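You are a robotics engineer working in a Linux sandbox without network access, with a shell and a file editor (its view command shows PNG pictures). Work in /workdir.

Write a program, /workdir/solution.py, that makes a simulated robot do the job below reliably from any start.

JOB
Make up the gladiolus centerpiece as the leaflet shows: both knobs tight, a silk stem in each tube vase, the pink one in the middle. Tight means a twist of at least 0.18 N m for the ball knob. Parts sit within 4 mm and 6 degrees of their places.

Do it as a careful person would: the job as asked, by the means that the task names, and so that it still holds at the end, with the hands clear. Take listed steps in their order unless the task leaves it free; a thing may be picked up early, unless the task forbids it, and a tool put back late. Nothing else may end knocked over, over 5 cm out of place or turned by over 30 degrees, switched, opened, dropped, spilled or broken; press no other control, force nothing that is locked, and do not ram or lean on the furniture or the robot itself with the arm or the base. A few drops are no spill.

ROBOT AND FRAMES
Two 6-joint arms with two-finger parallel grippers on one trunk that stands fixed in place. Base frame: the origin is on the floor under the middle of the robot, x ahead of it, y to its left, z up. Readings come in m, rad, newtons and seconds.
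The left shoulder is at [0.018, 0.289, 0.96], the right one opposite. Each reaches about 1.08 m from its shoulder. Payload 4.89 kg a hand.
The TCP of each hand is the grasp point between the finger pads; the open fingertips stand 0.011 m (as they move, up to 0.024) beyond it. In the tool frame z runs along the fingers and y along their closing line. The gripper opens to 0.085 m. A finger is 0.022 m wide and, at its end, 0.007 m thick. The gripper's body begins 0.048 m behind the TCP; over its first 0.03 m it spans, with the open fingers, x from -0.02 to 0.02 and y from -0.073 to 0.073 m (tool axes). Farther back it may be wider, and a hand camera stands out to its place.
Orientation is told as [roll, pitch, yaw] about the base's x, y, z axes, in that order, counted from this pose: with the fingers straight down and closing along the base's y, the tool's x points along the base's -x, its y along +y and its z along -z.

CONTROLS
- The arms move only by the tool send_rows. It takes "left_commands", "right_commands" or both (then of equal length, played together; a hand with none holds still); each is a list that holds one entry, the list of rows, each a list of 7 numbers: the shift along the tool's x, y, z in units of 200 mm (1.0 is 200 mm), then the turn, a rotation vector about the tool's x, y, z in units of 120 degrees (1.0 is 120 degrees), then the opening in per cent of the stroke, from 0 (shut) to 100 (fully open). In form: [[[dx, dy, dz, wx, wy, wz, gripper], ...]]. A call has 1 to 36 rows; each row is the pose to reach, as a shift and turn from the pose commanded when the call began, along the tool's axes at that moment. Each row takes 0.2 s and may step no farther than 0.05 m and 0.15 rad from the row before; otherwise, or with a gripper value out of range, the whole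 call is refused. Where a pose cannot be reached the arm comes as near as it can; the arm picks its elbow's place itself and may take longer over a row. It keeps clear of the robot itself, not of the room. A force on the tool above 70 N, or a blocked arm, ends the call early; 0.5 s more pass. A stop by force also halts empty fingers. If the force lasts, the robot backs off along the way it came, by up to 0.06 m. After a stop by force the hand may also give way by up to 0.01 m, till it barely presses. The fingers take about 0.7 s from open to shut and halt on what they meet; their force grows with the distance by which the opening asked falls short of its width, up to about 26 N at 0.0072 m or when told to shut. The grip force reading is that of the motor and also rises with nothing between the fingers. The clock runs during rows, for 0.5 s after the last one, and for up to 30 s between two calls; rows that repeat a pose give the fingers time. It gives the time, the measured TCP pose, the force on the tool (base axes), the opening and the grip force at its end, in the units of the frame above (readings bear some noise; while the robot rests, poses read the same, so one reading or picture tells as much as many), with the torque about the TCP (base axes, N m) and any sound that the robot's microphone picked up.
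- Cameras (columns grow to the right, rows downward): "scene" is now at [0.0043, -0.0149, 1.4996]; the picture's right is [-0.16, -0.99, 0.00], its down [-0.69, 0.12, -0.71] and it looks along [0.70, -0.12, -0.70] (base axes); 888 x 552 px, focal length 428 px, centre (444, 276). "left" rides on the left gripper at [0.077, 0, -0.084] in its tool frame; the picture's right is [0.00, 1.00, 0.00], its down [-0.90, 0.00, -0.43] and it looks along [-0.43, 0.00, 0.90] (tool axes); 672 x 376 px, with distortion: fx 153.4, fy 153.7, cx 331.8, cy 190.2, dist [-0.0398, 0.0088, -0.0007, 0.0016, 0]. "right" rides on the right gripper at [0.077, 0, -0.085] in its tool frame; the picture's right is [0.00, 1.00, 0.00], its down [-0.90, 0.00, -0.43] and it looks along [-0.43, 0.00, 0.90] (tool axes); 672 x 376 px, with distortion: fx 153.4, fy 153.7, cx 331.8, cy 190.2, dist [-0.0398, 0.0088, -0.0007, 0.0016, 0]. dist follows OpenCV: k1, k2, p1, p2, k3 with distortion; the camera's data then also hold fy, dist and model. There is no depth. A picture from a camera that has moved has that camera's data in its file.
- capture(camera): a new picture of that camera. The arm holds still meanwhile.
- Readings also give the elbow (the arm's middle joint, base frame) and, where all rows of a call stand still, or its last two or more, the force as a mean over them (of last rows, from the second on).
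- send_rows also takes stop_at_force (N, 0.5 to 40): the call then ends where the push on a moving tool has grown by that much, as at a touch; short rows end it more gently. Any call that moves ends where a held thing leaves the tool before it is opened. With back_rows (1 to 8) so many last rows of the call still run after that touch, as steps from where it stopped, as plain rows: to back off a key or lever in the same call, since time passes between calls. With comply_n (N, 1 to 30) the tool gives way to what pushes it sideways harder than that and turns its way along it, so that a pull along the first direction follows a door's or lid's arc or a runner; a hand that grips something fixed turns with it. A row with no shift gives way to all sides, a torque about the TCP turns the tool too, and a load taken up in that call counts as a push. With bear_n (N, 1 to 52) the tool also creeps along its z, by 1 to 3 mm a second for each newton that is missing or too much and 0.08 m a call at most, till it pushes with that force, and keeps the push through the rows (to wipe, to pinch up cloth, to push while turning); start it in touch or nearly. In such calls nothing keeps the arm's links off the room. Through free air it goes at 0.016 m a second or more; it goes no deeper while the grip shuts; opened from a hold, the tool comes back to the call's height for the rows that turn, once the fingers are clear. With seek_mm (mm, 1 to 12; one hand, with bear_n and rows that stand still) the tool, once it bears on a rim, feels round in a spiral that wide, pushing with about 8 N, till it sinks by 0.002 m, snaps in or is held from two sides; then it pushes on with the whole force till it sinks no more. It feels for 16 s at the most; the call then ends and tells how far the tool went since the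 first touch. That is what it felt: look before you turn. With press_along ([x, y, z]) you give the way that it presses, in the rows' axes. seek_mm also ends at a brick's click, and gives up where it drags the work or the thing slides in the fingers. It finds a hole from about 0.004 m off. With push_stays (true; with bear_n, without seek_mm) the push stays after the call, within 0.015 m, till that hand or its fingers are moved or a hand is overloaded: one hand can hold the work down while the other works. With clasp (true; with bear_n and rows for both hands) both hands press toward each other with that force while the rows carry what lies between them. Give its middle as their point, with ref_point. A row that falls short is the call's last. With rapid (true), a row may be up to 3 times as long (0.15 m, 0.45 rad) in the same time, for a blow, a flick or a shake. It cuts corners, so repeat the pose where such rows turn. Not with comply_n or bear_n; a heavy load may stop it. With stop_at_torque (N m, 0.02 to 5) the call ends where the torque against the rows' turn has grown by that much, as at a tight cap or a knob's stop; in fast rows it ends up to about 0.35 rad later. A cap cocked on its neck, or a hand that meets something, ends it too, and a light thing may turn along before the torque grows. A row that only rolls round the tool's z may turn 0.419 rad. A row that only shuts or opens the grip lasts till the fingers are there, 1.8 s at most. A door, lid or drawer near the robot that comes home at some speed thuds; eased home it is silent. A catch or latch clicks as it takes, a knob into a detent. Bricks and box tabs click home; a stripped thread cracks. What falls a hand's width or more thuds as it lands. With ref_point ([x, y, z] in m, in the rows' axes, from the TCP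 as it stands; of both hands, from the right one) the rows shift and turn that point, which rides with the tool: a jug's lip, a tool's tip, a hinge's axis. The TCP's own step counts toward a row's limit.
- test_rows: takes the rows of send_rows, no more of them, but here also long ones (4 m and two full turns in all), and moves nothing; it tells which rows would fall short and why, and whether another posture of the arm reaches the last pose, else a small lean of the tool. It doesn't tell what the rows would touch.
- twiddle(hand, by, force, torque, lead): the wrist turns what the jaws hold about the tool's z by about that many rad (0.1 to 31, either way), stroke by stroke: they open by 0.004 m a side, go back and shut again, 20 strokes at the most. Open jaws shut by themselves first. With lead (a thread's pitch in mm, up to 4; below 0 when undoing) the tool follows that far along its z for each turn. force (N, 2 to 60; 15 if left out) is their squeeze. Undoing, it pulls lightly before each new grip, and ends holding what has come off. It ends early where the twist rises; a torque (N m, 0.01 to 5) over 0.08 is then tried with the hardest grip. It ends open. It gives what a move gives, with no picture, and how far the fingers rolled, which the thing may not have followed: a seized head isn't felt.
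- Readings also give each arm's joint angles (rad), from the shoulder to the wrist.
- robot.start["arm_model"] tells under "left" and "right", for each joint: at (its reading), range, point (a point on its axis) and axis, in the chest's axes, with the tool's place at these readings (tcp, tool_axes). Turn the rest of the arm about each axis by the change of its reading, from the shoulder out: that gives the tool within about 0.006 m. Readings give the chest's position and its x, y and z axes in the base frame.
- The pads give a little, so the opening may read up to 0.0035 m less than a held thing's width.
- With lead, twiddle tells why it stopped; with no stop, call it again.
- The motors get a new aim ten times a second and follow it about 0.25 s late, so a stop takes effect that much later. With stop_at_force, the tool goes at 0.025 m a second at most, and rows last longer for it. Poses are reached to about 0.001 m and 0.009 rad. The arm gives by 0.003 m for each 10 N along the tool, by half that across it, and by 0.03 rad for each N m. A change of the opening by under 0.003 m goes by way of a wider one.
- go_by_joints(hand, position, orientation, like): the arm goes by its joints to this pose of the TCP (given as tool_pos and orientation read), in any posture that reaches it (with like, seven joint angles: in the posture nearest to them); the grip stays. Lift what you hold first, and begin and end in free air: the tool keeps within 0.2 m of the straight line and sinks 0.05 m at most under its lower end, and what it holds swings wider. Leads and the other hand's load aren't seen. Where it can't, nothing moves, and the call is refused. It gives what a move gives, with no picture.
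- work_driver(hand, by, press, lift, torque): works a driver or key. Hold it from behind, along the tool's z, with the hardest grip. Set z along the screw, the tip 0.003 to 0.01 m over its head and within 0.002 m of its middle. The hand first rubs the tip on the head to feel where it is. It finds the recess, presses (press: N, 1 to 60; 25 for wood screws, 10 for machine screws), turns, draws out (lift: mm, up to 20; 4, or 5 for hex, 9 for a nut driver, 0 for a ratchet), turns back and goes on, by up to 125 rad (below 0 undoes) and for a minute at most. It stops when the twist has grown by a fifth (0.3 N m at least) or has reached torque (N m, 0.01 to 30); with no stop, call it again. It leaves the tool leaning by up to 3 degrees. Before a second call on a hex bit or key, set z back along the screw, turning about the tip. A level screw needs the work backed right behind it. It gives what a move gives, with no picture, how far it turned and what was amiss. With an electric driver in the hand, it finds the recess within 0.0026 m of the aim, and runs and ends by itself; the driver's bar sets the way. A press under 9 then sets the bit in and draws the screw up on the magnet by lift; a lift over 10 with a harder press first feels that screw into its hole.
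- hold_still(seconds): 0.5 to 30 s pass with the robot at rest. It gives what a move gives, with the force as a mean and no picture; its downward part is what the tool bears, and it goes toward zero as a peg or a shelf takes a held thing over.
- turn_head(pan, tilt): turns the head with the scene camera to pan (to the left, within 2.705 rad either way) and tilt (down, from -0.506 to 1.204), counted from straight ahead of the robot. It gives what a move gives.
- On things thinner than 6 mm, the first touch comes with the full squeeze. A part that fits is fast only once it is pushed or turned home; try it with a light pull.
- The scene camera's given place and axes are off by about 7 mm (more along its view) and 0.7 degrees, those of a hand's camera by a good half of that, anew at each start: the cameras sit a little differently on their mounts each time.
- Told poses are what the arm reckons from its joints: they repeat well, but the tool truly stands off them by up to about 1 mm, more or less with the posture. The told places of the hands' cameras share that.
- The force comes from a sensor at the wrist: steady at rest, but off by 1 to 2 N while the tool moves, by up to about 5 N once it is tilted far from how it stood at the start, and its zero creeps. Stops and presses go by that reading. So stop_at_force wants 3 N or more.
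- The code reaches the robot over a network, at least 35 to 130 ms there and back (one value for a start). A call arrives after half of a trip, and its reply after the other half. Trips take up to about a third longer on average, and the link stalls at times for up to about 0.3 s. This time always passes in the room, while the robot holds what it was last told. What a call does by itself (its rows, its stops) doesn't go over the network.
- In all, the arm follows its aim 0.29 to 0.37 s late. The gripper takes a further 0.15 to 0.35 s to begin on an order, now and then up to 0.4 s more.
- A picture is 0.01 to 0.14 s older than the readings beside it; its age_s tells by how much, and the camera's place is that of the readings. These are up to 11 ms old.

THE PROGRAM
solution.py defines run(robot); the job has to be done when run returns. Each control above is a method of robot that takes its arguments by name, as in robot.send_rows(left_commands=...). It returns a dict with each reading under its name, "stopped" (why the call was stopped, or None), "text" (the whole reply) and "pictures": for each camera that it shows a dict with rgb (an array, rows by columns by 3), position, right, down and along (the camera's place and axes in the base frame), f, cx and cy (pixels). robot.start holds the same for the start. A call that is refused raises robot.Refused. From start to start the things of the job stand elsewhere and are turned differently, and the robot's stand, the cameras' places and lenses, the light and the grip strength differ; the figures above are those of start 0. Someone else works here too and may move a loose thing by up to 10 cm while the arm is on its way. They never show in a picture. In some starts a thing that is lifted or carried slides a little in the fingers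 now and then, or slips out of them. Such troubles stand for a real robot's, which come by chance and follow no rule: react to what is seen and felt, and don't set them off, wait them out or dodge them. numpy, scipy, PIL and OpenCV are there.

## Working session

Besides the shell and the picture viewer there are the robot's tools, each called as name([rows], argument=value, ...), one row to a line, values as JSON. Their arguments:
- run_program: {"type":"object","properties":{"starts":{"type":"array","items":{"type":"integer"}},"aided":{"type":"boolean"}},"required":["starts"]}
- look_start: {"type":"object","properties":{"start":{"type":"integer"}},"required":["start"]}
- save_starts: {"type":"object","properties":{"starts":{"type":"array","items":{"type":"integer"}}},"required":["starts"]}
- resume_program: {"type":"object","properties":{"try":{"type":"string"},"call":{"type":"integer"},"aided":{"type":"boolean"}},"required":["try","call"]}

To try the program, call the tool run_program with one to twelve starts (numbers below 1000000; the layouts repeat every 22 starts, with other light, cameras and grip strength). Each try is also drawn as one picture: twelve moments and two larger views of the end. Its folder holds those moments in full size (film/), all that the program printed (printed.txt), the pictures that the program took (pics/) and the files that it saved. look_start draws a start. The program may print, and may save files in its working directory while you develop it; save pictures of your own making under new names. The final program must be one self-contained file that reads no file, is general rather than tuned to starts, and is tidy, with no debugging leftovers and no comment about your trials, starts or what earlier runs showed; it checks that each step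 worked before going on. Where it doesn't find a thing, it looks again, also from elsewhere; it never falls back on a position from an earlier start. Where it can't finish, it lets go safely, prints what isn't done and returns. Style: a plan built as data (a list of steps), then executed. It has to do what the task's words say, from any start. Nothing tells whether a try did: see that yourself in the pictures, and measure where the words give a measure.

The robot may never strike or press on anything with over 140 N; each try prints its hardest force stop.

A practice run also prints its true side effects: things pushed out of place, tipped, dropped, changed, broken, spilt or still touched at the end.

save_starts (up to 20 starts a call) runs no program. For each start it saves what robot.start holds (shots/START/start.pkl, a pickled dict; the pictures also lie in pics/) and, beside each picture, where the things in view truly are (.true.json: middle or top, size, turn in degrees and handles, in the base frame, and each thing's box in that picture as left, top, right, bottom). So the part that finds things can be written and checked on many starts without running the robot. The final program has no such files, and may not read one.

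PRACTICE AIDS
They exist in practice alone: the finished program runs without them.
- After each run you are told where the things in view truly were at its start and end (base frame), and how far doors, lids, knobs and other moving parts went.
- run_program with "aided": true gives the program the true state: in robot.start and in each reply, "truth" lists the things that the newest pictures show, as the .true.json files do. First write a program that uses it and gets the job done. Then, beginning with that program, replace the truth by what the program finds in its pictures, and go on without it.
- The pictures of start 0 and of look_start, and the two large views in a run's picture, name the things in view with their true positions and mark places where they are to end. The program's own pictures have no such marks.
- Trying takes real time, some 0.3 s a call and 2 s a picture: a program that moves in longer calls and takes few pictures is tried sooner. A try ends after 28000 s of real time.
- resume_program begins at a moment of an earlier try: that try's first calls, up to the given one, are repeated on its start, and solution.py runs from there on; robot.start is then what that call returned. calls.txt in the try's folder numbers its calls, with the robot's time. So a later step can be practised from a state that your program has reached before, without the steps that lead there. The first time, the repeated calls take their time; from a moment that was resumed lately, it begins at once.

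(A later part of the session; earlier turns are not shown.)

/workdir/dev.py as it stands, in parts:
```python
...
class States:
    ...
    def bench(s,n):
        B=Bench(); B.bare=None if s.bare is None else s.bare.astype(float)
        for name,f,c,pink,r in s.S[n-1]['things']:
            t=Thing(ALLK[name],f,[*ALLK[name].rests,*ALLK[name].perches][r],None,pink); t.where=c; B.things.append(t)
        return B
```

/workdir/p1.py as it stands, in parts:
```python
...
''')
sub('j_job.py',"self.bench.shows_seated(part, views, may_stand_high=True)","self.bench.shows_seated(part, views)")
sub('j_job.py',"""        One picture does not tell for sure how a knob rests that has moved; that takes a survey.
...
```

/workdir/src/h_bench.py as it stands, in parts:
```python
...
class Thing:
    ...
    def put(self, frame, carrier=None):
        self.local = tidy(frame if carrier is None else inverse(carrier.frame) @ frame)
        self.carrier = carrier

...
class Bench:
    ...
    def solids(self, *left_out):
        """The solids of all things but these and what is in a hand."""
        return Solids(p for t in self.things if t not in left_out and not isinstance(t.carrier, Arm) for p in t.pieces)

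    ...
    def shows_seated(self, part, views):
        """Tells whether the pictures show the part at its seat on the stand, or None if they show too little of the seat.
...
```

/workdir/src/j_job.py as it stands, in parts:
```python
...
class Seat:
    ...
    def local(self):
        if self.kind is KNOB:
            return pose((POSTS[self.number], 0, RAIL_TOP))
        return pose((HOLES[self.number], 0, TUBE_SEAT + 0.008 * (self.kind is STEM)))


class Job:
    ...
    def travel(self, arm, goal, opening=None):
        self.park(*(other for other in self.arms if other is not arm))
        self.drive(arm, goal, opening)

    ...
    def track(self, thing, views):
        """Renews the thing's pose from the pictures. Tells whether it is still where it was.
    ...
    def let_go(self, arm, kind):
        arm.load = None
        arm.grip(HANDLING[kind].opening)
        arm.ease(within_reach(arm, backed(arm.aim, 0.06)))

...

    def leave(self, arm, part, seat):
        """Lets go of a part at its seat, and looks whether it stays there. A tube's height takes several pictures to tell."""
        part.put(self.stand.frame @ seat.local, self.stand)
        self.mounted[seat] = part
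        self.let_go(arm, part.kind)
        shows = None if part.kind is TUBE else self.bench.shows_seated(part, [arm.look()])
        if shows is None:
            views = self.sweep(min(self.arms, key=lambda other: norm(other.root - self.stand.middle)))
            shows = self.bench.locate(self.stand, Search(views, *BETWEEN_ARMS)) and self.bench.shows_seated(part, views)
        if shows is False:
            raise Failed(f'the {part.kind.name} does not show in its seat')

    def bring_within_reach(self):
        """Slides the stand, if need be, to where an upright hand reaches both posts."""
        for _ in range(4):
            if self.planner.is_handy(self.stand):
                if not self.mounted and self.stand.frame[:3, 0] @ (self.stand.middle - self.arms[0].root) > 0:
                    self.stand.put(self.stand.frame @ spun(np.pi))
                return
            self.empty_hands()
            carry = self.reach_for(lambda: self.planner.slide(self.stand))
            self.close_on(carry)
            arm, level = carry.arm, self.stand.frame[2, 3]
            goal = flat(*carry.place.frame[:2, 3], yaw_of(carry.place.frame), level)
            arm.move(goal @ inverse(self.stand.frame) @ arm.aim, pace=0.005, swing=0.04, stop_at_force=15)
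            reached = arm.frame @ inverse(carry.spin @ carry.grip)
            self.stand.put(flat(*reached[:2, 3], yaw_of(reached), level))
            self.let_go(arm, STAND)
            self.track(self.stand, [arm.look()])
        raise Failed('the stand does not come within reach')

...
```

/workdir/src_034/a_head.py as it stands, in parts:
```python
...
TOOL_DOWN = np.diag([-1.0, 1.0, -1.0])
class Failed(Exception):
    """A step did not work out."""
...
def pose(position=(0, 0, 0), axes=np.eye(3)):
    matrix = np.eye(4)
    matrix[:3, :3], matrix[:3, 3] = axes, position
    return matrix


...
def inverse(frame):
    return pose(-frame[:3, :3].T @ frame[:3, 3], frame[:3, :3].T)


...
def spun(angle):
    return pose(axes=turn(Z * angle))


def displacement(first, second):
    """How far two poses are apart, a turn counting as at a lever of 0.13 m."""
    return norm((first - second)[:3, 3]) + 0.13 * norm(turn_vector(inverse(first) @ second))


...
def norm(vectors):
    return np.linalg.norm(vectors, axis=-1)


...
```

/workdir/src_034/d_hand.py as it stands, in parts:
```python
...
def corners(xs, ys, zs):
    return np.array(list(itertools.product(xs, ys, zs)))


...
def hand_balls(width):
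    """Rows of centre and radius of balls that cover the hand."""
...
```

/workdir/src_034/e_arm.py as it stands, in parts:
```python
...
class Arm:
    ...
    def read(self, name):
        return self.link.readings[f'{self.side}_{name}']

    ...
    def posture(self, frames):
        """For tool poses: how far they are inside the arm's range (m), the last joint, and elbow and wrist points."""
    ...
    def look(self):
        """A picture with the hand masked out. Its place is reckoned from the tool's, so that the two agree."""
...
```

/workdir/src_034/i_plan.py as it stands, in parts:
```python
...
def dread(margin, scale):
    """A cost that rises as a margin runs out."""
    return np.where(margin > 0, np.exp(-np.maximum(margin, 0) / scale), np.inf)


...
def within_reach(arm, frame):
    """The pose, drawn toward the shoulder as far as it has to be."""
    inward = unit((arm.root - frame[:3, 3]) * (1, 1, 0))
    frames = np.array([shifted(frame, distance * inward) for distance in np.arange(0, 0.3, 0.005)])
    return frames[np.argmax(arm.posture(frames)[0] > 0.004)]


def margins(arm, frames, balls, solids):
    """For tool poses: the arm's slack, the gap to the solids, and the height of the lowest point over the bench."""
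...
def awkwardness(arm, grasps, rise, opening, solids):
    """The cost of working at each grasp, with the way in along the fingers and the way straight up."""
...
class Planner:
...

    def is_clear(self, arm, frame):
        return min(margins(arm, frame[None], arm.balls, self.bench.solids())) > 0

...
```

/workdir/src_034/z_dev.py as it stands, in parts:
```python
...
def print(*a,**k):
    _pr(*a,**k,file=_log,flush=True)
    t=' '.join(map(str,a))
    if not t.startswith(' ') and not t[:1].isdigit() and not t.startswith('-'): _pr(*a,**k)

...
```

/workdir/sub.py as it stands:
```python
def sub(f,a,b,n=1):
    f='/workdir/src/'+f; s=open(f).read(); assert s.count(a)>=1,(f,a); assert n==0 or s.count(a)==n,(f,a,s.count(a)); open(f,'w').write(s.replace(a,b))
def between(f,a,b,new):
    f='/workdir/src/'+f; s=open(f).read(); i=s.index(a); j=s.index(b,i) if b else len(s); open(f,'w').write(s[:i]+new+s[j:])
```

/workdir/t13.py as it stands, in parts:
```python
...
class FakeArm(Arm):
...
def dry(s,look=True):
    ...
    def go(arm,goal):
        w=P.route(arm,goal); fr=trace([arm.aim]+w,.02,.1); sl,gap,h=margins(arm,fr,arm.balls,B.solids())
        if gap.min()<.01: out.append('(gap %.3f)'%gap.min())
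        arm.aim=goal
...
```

View /workdir/v/sheet.png

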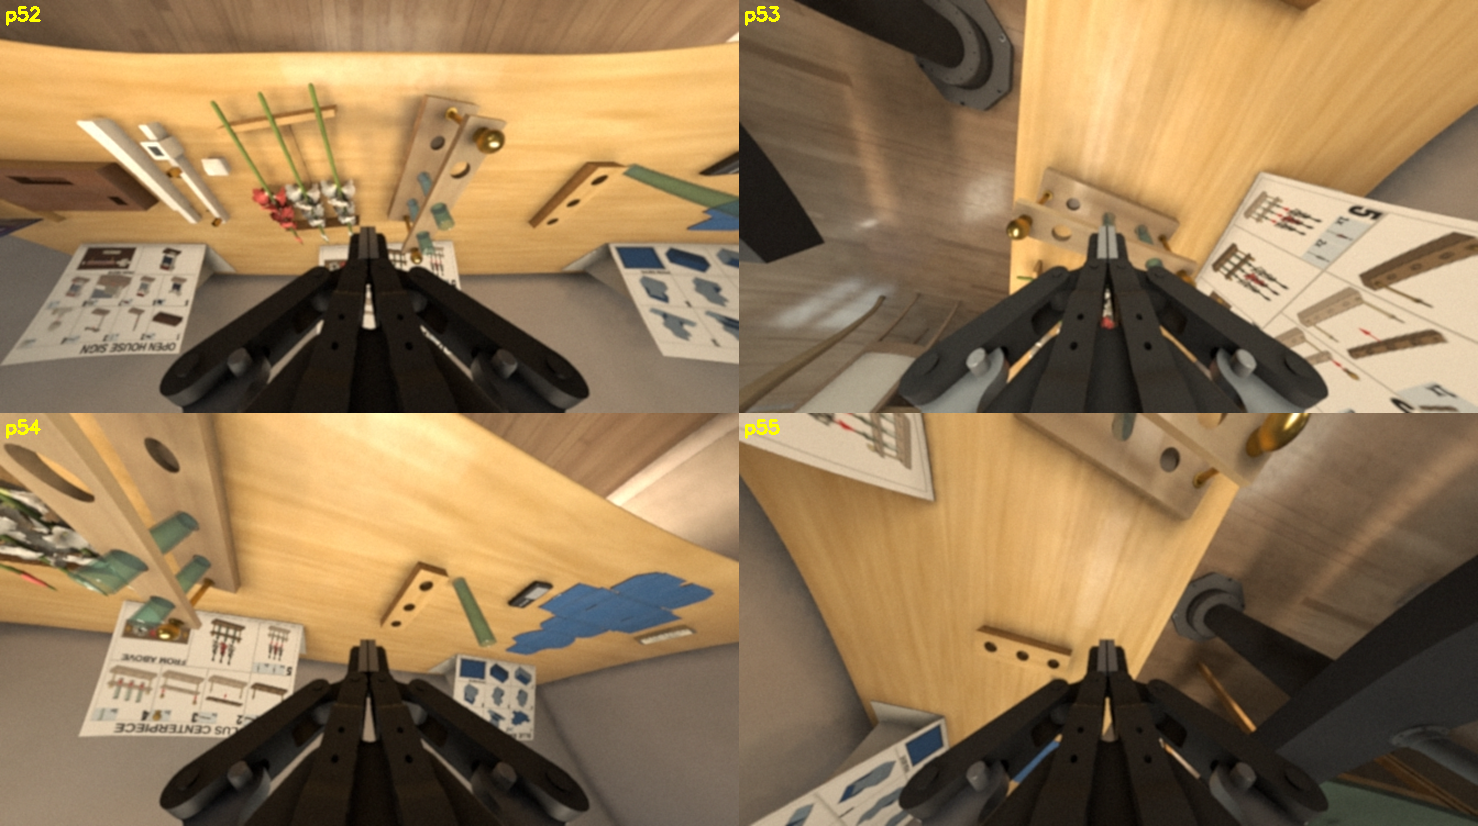

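```bash
cd /workdir && cat > p2.py <<'E'
from sub import sub,between
between('j_job.py',"    def leave(","    def bring_within_reach",'''    def leave(self, arm, part, seat):
        """Lets go of a part at its seat, and looks from above and from the side whether it stays there."""
        part.put(self.stand.frame @ seat.local, self.stand)
        self.mounted[seat] = part
        self.let_go(arm, part.kind)
        views = [arm.look()]
        arm, beside = self.planner.side_view(part)
        self.travel(arm, beside, 0.0)
        views.append(arm.look())
        if self.bench.shows_seated(part, views if self.track(self.stand, views) else views[-1:]) is False:
            raise Failed(f'the {part.kind.name} does not show in its seat')

''')
sub('i_plan.py',"    def is_clear(",'''    def side_view(self, part):
        """An arm, and a pose for it beside the stand, from which its camera looks across at a part on the stand."""
        spots = corners((0.04,), np.outer((0.13, 0.16, 0.19, 0.23), (-1, 1)).ravel(), (0.19, 0.23, 0.28))
        under = part.carrier.frame @ pose(part.local[0, 3] * X)
        ways = []
        for arm, yaw, spot in itertools.product(self.arms, (0, np.pi), spots):
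            frame = within_reach(arm, under @ spun(yaw) @ pose(spot, TOOL_DOWN))
            _, gap, _ = margins(arm, frame[None], hand_balls(0), self.bench.solids())
            cost = 8 * norm(spot) + 10 * displacement(frame, under @ spun(yaw) @ pose(spot, TOOL_DOWN))
            cost += 4 * dread(gap[0], 0.012) + displacement(frame, arm.frame) + 0.06 * arm.posture(frame)[1] ** 2
            ways.append((cost, arm, frame))
        return min(ways, key=lambda way: way[0])[1:]

    def is_clear(''')
E
python p2.py; cat t13.py | head -60; cat mk.sh
```

```text
exec(open('dev.py').read())
import sys,time
class FakeArm(Arm):
    def __init__(s,side):
        s.side=side; s.inward=1 if side=='right' else -1; s.root=np.array([.06,-.42*s.inward,.96]); s.opening=.05; s.load=None
        s.aim=pose((.45,-.63*s.inward,1.15),tool_axes())
    frame=property(lambda s:s.aim); width=property(lambda s:.025)
def desc(c):
    g=c.grip; G=c.grasp; return '%s c%.1f p%.2f%s'%(c.arm.side[0],c.cost,np.arccos(min(1,-G[2,2])),' x%.3f r%.2f'%(g[0,3],g[2,1]) if c.thing.kind is RAIL else '')
def load(s):
    B=Bench()
    if s.startswith('d'):
        B.bare,th=pickle.load(open(f'v/drop{s[1:]}.pkl','rb')); B.bare=B.bare.astype(float)
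        for n,f,r,pink,on in th:
            k=ALLK[n]; t=Thing(k,f,[*k.rests,*k.perches][r],None,pink); t.on=on; B.things.append(t)
        st=B.loose(BASE,STAND)[0]
        for t in B.things:
            if t.on: t.put(t.frame,st)
    else:
        B.bare,th,st=pickle.load(open(f'v/bench{s}.pkl','rb'))
        B.things=[Thing(ALLK[n],f,ALLK[n].rests[0]) for n,f in th]
    return B
def dry(s,look=True):
    B=load(s); arms=FakeArm('right'),FakeArm('left'); P=Planner(arms,B); out=[]
    def go(arm,goal):
        w=P.route(arm,goal); fr=trace([arm.aim]+w,.02,.1); sl,gap,h=margins(arm,fr,arm.balls,B.solids())
        if gap.min()<.01: out.append('(gap %.3f)'%gap.min())
        arm.aim=goal
    def bring(parts,place):
        for k in range(5):
            t0=time.time(); c=cheapest(P.carry(t,place) for t in parts); a=c.arm; t=c.thing; dt=time.time()-t0
            if not np.isfinite(c.cost): raise Failed('no way '+t.kind.name+str(np.round(t.frame[:3,3],3)))
            out.append(('F%.1f '%t.frame[2,2] if is_fallen(t.kind,t.frame) else '')+desc(c)+('' if c.place is place else ' via(%.2f,%.2f,%s)'%(*c.place.frame[:2,3],'up' if c.place.rest is READY[t.kind] else 'lie'))+(' %.0fs'%dt if dt>3 else ''))
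            G=c.grasp; a.opening=HANDLING[t.kind].opening
            go(a,within_reach(a,backed(G,.11))); a.aim=G; t.put(t.frame@c.spin,a); a.load=t; a.aim=shifted(G,.04*Z)
            cost,spin=P.aim_at(a,c.place); end=c.place.frame@spin@inverse(t.local)
            if not np.isfinite(cost): raise Failed('aim')
            if c.place is place and look:
                v=loadpic(picpath('027',56),None,HANDLING[t.kind].width); old=t.local; t.put(v.tool@old); t.cover(v,2); t.local,t.carrier=old,a
                hv=shifted(end,c.place.rise*Z); lo=P.lookout(a,v,hv,base); go(a,lo)
            go(a,shifted(end,c.place.rise*Z)); t.put(c.place.frame); a.load=None; a.aim=backed(end,.06); t.rest=c.place.rest or t.rest
            if c.place is place: return t
        raise Failed('loop')
    base=B.loose(BASE,STAND)[0]
    def free(kind): return [n for n in ((0,-1) if kind is KNOB else (0,1,-1)) if not any(t.kind is kind and t.carrier is base and abs(t.local[0,3]-Seat(kind,n).local[0,3])<.02 for t in B.things)]
    try:
        if base.kind is BASE:
            B.things.remove(bring(B.loose(RAIL),Place(base.frame@pose(COLLAR_TOP*Z),rise=.044))); base.kind=STAND
        if not P.is_handy(base):
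            c=P.slide(base); out.append('slide '+desc(c)+str(np.round([*(c.place.frame-base.frame)[:2,3],wrap(yaw_of(c.place.frame)-yaw_of(base.frame))],2))); base.put(c.place.frame)
            if not P.is_handy(base): out.append('NOT HANDY')
        if len(free(KNOB))==2 and base.frame[:3,0]@(base.middle-arms[0].root)>0: base.put(base.frame@spun(np.pi))
        out.append('K')
        for n in free(KNOB):
            t=bring(B.loose(KNOB),Place(base.frame@Seat(KNOB,n).local,rise=.034)); t.put(t.frame,base); out.append('turn '+desc(P.regrip(t,TURNING)))
        out.append('T')
        for n in free(TUBE): t=bring(B.loose(TUBE),Place(base.frame@Seat(TUBE,n).local,rise=.133)); t.put(t.frame,base)
        out.append('S')
        for n in free(STEM):
            u=[u for u in B.things if u.kind is TUBE and abs(u.local[0,3]-HOLES[n])<.02][0]
#!/bin/bash
# ./mk.sh -> dev build with hooks; ./mk.sh final -> clean build
cd /workdir
if [ "$1" = final ]; then cat src/[a-y]_*.py > solution.py; else cat src/[a-y]_*.py src/z_dev.py $1 > solution.py; fi
python3 -m py_compile solution.py && wc -l solution.py
```

```bash
cd /workdir && cat > p3.py <<'E'
from sub import sub,between
sub('j_job.py',"""        if self.bench.shows_seated(part, views if self.track(self.stand, views) else views[-1:]) is False:
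""","""        if not self.track(self.stand, views) or self.bench.shows_seated(part, views) is False:
""")
between('i_plan.py',"    def side_view(","    def is_clear(",'''    def side_view(self, part):
        """An arm, and a pose for it beside the stand, from which its camera looks across at a part on the stand."""
        spots = corners((0.04,), np.outer((0.13, 0.16, 0.19, 0.23), (-1, 1)).ravel(), (0.19, 0.23, 0.28))
        under = part.carrier.frame @ pose(part.local[0, 3] * X)
        frames = np.array([under @ spun(yaw) @ pose(spot, TOOL_DOWN) for yaw in (0, np.pi) for spot in spots])
        costs = 8 * norm((frames - under)[:, :3, 3])
        costs = costs + [awkwardness(arm, frames, 0, 0.03, self.bench.solids()) + norm((frames - arm.frame)[:, :3, 3])
                         for arm in self.arms]
        arm, number = np.unravel_index(costs.argmin(), costs.shape)
        return self.arms[arm], frames[number]

''')
E
python p3.py; sed -n 60,100p t13.py; ls v/*.pkl | head -50
```

```text
            u=[u for u in B.things if u.kind is TUBE and abs(u.local[0,3]-HOLES[n])<.02][0]
            t=bring(B.loose(STEM),Place(base.frame@shifted(Seat(STEM,n).local,.017*Z),rise=.152,into=u)); t.put(t.frame,base)
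    except Failed as e: out.append('FAILED '+str(e))
    return out
if __name__=='__main__':
    for s in sys.argv[1:]:
        t0=time.time(); o=dry(s); print(s,' | '.join(o),round(time.time()-t0),flush=True)
v/bench0.pkl
v/bench1.pkl
v/bench10.pkl
v/bench11.pkl
v/bench12.pkl
v/bench13.pkl
v/bench14.pkl
v/bench15.pkl
v/bench16.pkl
v/bench17.pkl
v/bench18.pkl
v/bench19.pkl
v/bench2.pkl
v/bench20.pkl
v/bench21.pkl
v/bench3.pkl
v/bench4.pkl
v/bench5.pkl
v/bench6.pkl
v/bench7.pkl
v/bench8.pkl
v/bench9.pkl
v/drop12_21.pkl
v/drop12_50.pkl
v/drop13.pkl
v/drop14.pkl
v/drop15.pkl
v/drop16.pkl
v/drop17.pkl
v/drop18.pkl
v/drop19.pkl
v/drop21.pkl
v/drop7_57.pkl
v/h1.pkl
v/h2.pkl
```

```bash
cd /workdir && python - <<'E'
s=open('t13.py').read()
s=s.replace("    def free(kind):","""    def side(t):
        a,f=P.side_view(t); l=inverse(base.frame)@f; out.append('sv %s(%.2f %.2f)'%(a.side[0],l[1,3],l[2,3])); a.opening=0; go(a,f)
    def free(kind):""")
s=s.replace("t.put(t.frame,base); out.append('turn ","t.put(t.frame,base); side(t); out.append('turn ")
s=s.replace("rise=.133)); t.put(t.frame,base)","rise=.133)); t.put(t.frame,base); side(t)")
s=s.replace("into=u)); t.put(t.frame,base)","into=u)); t.put(t.frame,base); side(t)")
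open('t13.py','w').write(s)
E
(python t13.py 0 1 2 3 4 5 6 7 8 9 10 > v/o1.txt 2>&1 &  python t13.py 11 12 13 14 15 16 17 18 19 20 21 > v/o2.txt 2>&1; wait); cat v/o1.txt v/o2.txt | python -c "
import sys,re
for l in sys.stdin: print(l.split()[0],' '.join(re.findall(r'sv \S+ \S+|\(gap[^)]*\)|FAILED.*|Error.*',l)).replace('sv ',''))"
```

```text
0 r(-0.13 0.19) r(0.13 0.19) r(0.13 0.19) r(0.13 0.19) r(0.13 0.19) r(0.13 0.19) r(0.13 0.19) r(0.13 0.19)
1 r(-0.13 0.19) r(-0.13 0.19) r(-0.13 0.19) r(-0.13 0.19) r(-0.13 0.19) r(-0.13 0.19) r(-0.13 0.19) r(-0.13 0.19)
2 r(0.13 0.19) r(0.13 0.19) r(0.13 0.19) r(0.13 0.19) r(0.13 0.19) r(0.13 0.19) r(0.13 0.19) r(0.13 0.19)
3 r(0.13 0.19) r(0.13 0.19) r(0.13 0.19) r(0.13 0.19) r(0.13 0.19) r(0.13 0.19) r(0.13 0.19) r(0.13 0.19)
4 l(-0.13 0.19) l(-0.13 0.19) l(-0.13 0.19) r(-0.13 0.19) r(-0.13 0.19) l(-0.13 0.19) r(-0.13 0.19) r(-0.13 0.19)
5 r(0.13 0.19) l(-0.13 0.19) r(0.13 0.19) r(0.13 0.19) r(0.13 0.19) r(0.13 0.19) r(0.13 0.19) r(0.13 0.19)
6 r(0.13 0.19) r(-0.13 0.19) r(-0.13 0.19) r(0.13 0.19) r(-0.13 0.19) r(0.13 0.19) r(0.13 0.19) r(0.13 0.19)
7 r(0.23 0.19) r(0.13 0.19) r(0.13 0.19) r(0.13 0.19) r(0.13 0.19) r(0.13 0.19) r(0.13 0.19) r(0.13 0.19)
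8 r(0.13 0.19) r(0.13 0.19) r(0.13 0.19) r(0.13 0.19) r(0.13 0.19) r(0.13 0.19) r(0.13 0.19) r(0.13 0.19)
Traceback 
File 
t0=time.time(); 
~~~^^^ 
File 
t=bring(B.loose(KNOB),Place(base.frame@Seat(KNOB,n).local,rise=.034)); 
File 
t0=time.time(); 
~~~~~~~~^^^^^^^^^^^^^^^^^^^^^^^^^^^^^^^^^ 
File 
return 
ValueError: Error: min() iterable argument is empty
11 r(0.13 0.19) l(-0.13 0.19) r(0.13 0.19) r(0.13 0.19) r(0.13 0.19) r(0.13 0.19) r(0.13 0.19) r(0.13 0.19)
12 r(-0.13 0.19) r(-0.13 0.19) r(-0.13 0.19) r(-0.13 0.19) r(-0.13 0.19) r(-0.13 0.19) r(-0.13 0.19) r(-0.13 0.19)
13 r(0.19 0.19) l(-0.13 0.19) r(0.13 0.19) r(0.13 0.19) r(0.13 0.19) r(0.13 0.19) r(0.13 0.19) r(0.13 0.19)
14 r(0.16 0.19) l(-0.13 0.19) r(0.13 0.19) r(0.13 0.19) r(0.13 0.19) r(0.13 0.19) r(0.13 0.19) r(0.13 0.19)
15 r(-0.13 0.19) r(-0.13 0.19) r(-0.13 0.19) r(-0.13 0.19) r(-0.13 0.19) r(-0.13 0.19) r(-0.13 0.19) r(-0.13 0.19)
16 r(-0.13 0.19) r(-0.13 0.19) r(-0.13 0.19) r(-0.13 0.19) r(-0.13 0.19) r(-0.13 0.19) (gap 0.010) r(-0.13 0.19) (gap 0.010) r(-0.13 0.19)
17 l(-0.13 0.19) r(-0.13 0.19) l(-0.13 0.19) l(-0.13 0.19) r(-0.13 0.19) r(-0.13 0.19) l(-0.13 0.19) FAILED the left hand has no clear way 5
18 r(-0.13 0.19) r(-0.13 0.19) r(-0.13 0.19) r(-0.13 0.19) r(-0.13 0.19) r(-0.13 0.19) (gap 0.010) r(-0.13 0.19) r(-0.13 0.19)
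19 l(-0.13 0.19) r(-0.13 0.19) l(-0.13 0.19) r(-0.13 0.19) r(-0.13 0.19) l(-0.13 0.19) (gap 0.010) r(-0.13 0.19) (gap 0.010) r(-0.13 0.19)
20 r(0.13 0.19) l(0.13 0.19) r(0.13 0.19) r(0.13 0.19) l(0.13 0.19) r(0.13 0.19) r(0.13 0.19) (gap 0.010) l(0.13 0.19)
21 r(0.13 0.19) l(-0.13 0.19) r(0.13 0.19) r(0.13 0.19) r(0.13 0.19) r(0.13 0.19) r(0.13 0.19) r(0.13 0.19)
```

```bash
cd /workdir && grep "^17" v/o2.txt; cat > t73.py <<'E'
exec(open('t13.py').read().split("if __name__")[0])
import traceback
_r=Planner.route
def route(s,arm,goal):
    try: return _r(s,arm,goal)
    except Failed:
        print('from',arm.aim.round(3),[m.round(3) for m in margins(arm,arm.aim[None],arm.balls,s.bench.solids())],arm.posture(arm.aim)[1],'to',goal.round(3),[m.round(3) for m in margins(arm,goal[None],arm.balls,s.bench.solids())],arm.posture(goal)[1]); traceback.print_stack(limit=4); raise
Planner.route=route
print(dry('17'))
E
python t73.py; python t13.py 10 | cut -c1-900
```

```text
17 l c1.0 p0.00 x0.035 r0.00 | K | l c2.2 p0.00 | sv l(-0.13 0.19) | turn l c1.4 p0.00 | l c6.9 p0.30 via(0.86,-0.09,up) | r c2.4 p0.00 | sv r(-0.13 0.19) | turn r c1.4 p0.00 | T | l c1.3 p0.00 | sv l(-0.13 0.19) | l c1.3 p0.00 | sv l(-0.13 0.19) | l c1.7 p0.40 | sv r(-0.13 0.19) | S | r c2.0 p0.30 | sv r(-0.13 0.19) | r c2.3 p0.30 | sv l(-0.13 0.19) | FAILED the left hand has no clear way 5
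from [[-0.501  0.839  0.212  0.724]
 [ 0.773  0.544 -0.327 -0.089]
 [-0.389 -0.    -0.921  0.946]
 [ 0.     0.     0.     1.   ]] [array([0.126]), array([-0.043]), array([0.181])] 0.5264577812760313 to [[-0.052  0.999  0.     0.606]
 [ 0.999  0.052  0.    -0.088]
 [ 0.     0.    -1.     0.93 ]
 [ 0.     0.     0.     1.   ]] [array([0.13]), array([0.033]), array([0.166])] 0.9509108837795816
['l c1.0 p0.00 x0.035 r0.00', 'K', 'l c2.2 p0.00', 'sv l(-0.13 0.19)', 'turn l c1.4 p0.00', 'l c6.9 p0.30 via(0.86,-0.09,up)', 'r c2.4 p0.00', 'sv r(-0.13 0.19)', 'turn r c1.4 p0.00', 'T', 'l c1.3 p0.00', 'sv l(-0.13 0.19)', 'l c1.3 p0.00', 'sv l(-0.13 0.19)', 'l c1.7 p0.40', 'sv r(-0.13 0.19)', 'S', 'r c2.0 p0.30', 'sv r(-0.13 0.19)', 'r c2.3 p0.30', 'sv l(-0.13 0.19)', 'FAILED the left hand has no clear way']
10 l c0.9 p0.15 x-0.002 r0.00 | slide r c0.0 p0.00[-0.02  0.   -0.32] | K | r c2.2 p0.00 | sv r(0.13 0.19) | turn r c1.6 p0.00 | l c2.2 p0.00 | sv l(-0.13 0.19) | turn r c1.4 p0.00 | T | r c1.4 p0.20 | sv r(0.13 0.19) | l c1.6 p0.40 | sv r(0.13 0.19) | l c1.4 p0.20 | sv r(0.13 0.19) | S | r c3.1 p0.15 | sv r(0.13 0.19) | r c3.7 p0.00 | (gap 0.009) | sv r(0.13 0.19) | r c3.6 p0.00 | (gap 0.010) | sv r(0.13 0.19) 5  File "<string>", line 63, in dry
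  File "<string>", line 46, in side
  File "<string>", line 26, in go
  File "/workdir/t73.py", line 7, in route
    print('from',arm.aim.round(3),[m.round(3) for m in margins(arm,arm.aim[None],arm.balls,s.bench.solids())],arm.posture(arm.aim)[1],'to',goal.round(3),[m.round(3) for m in margins(arm,goal[None],arm.balls,s.bench.solids())],arm.posture(goal)[1]); traceback.print_stack(limit=4); raise
```

```bash
cd /workdir && ./mk.sh && rm -rf src_035 && cp -r src src_035
```

```text
2051 solution.py
```

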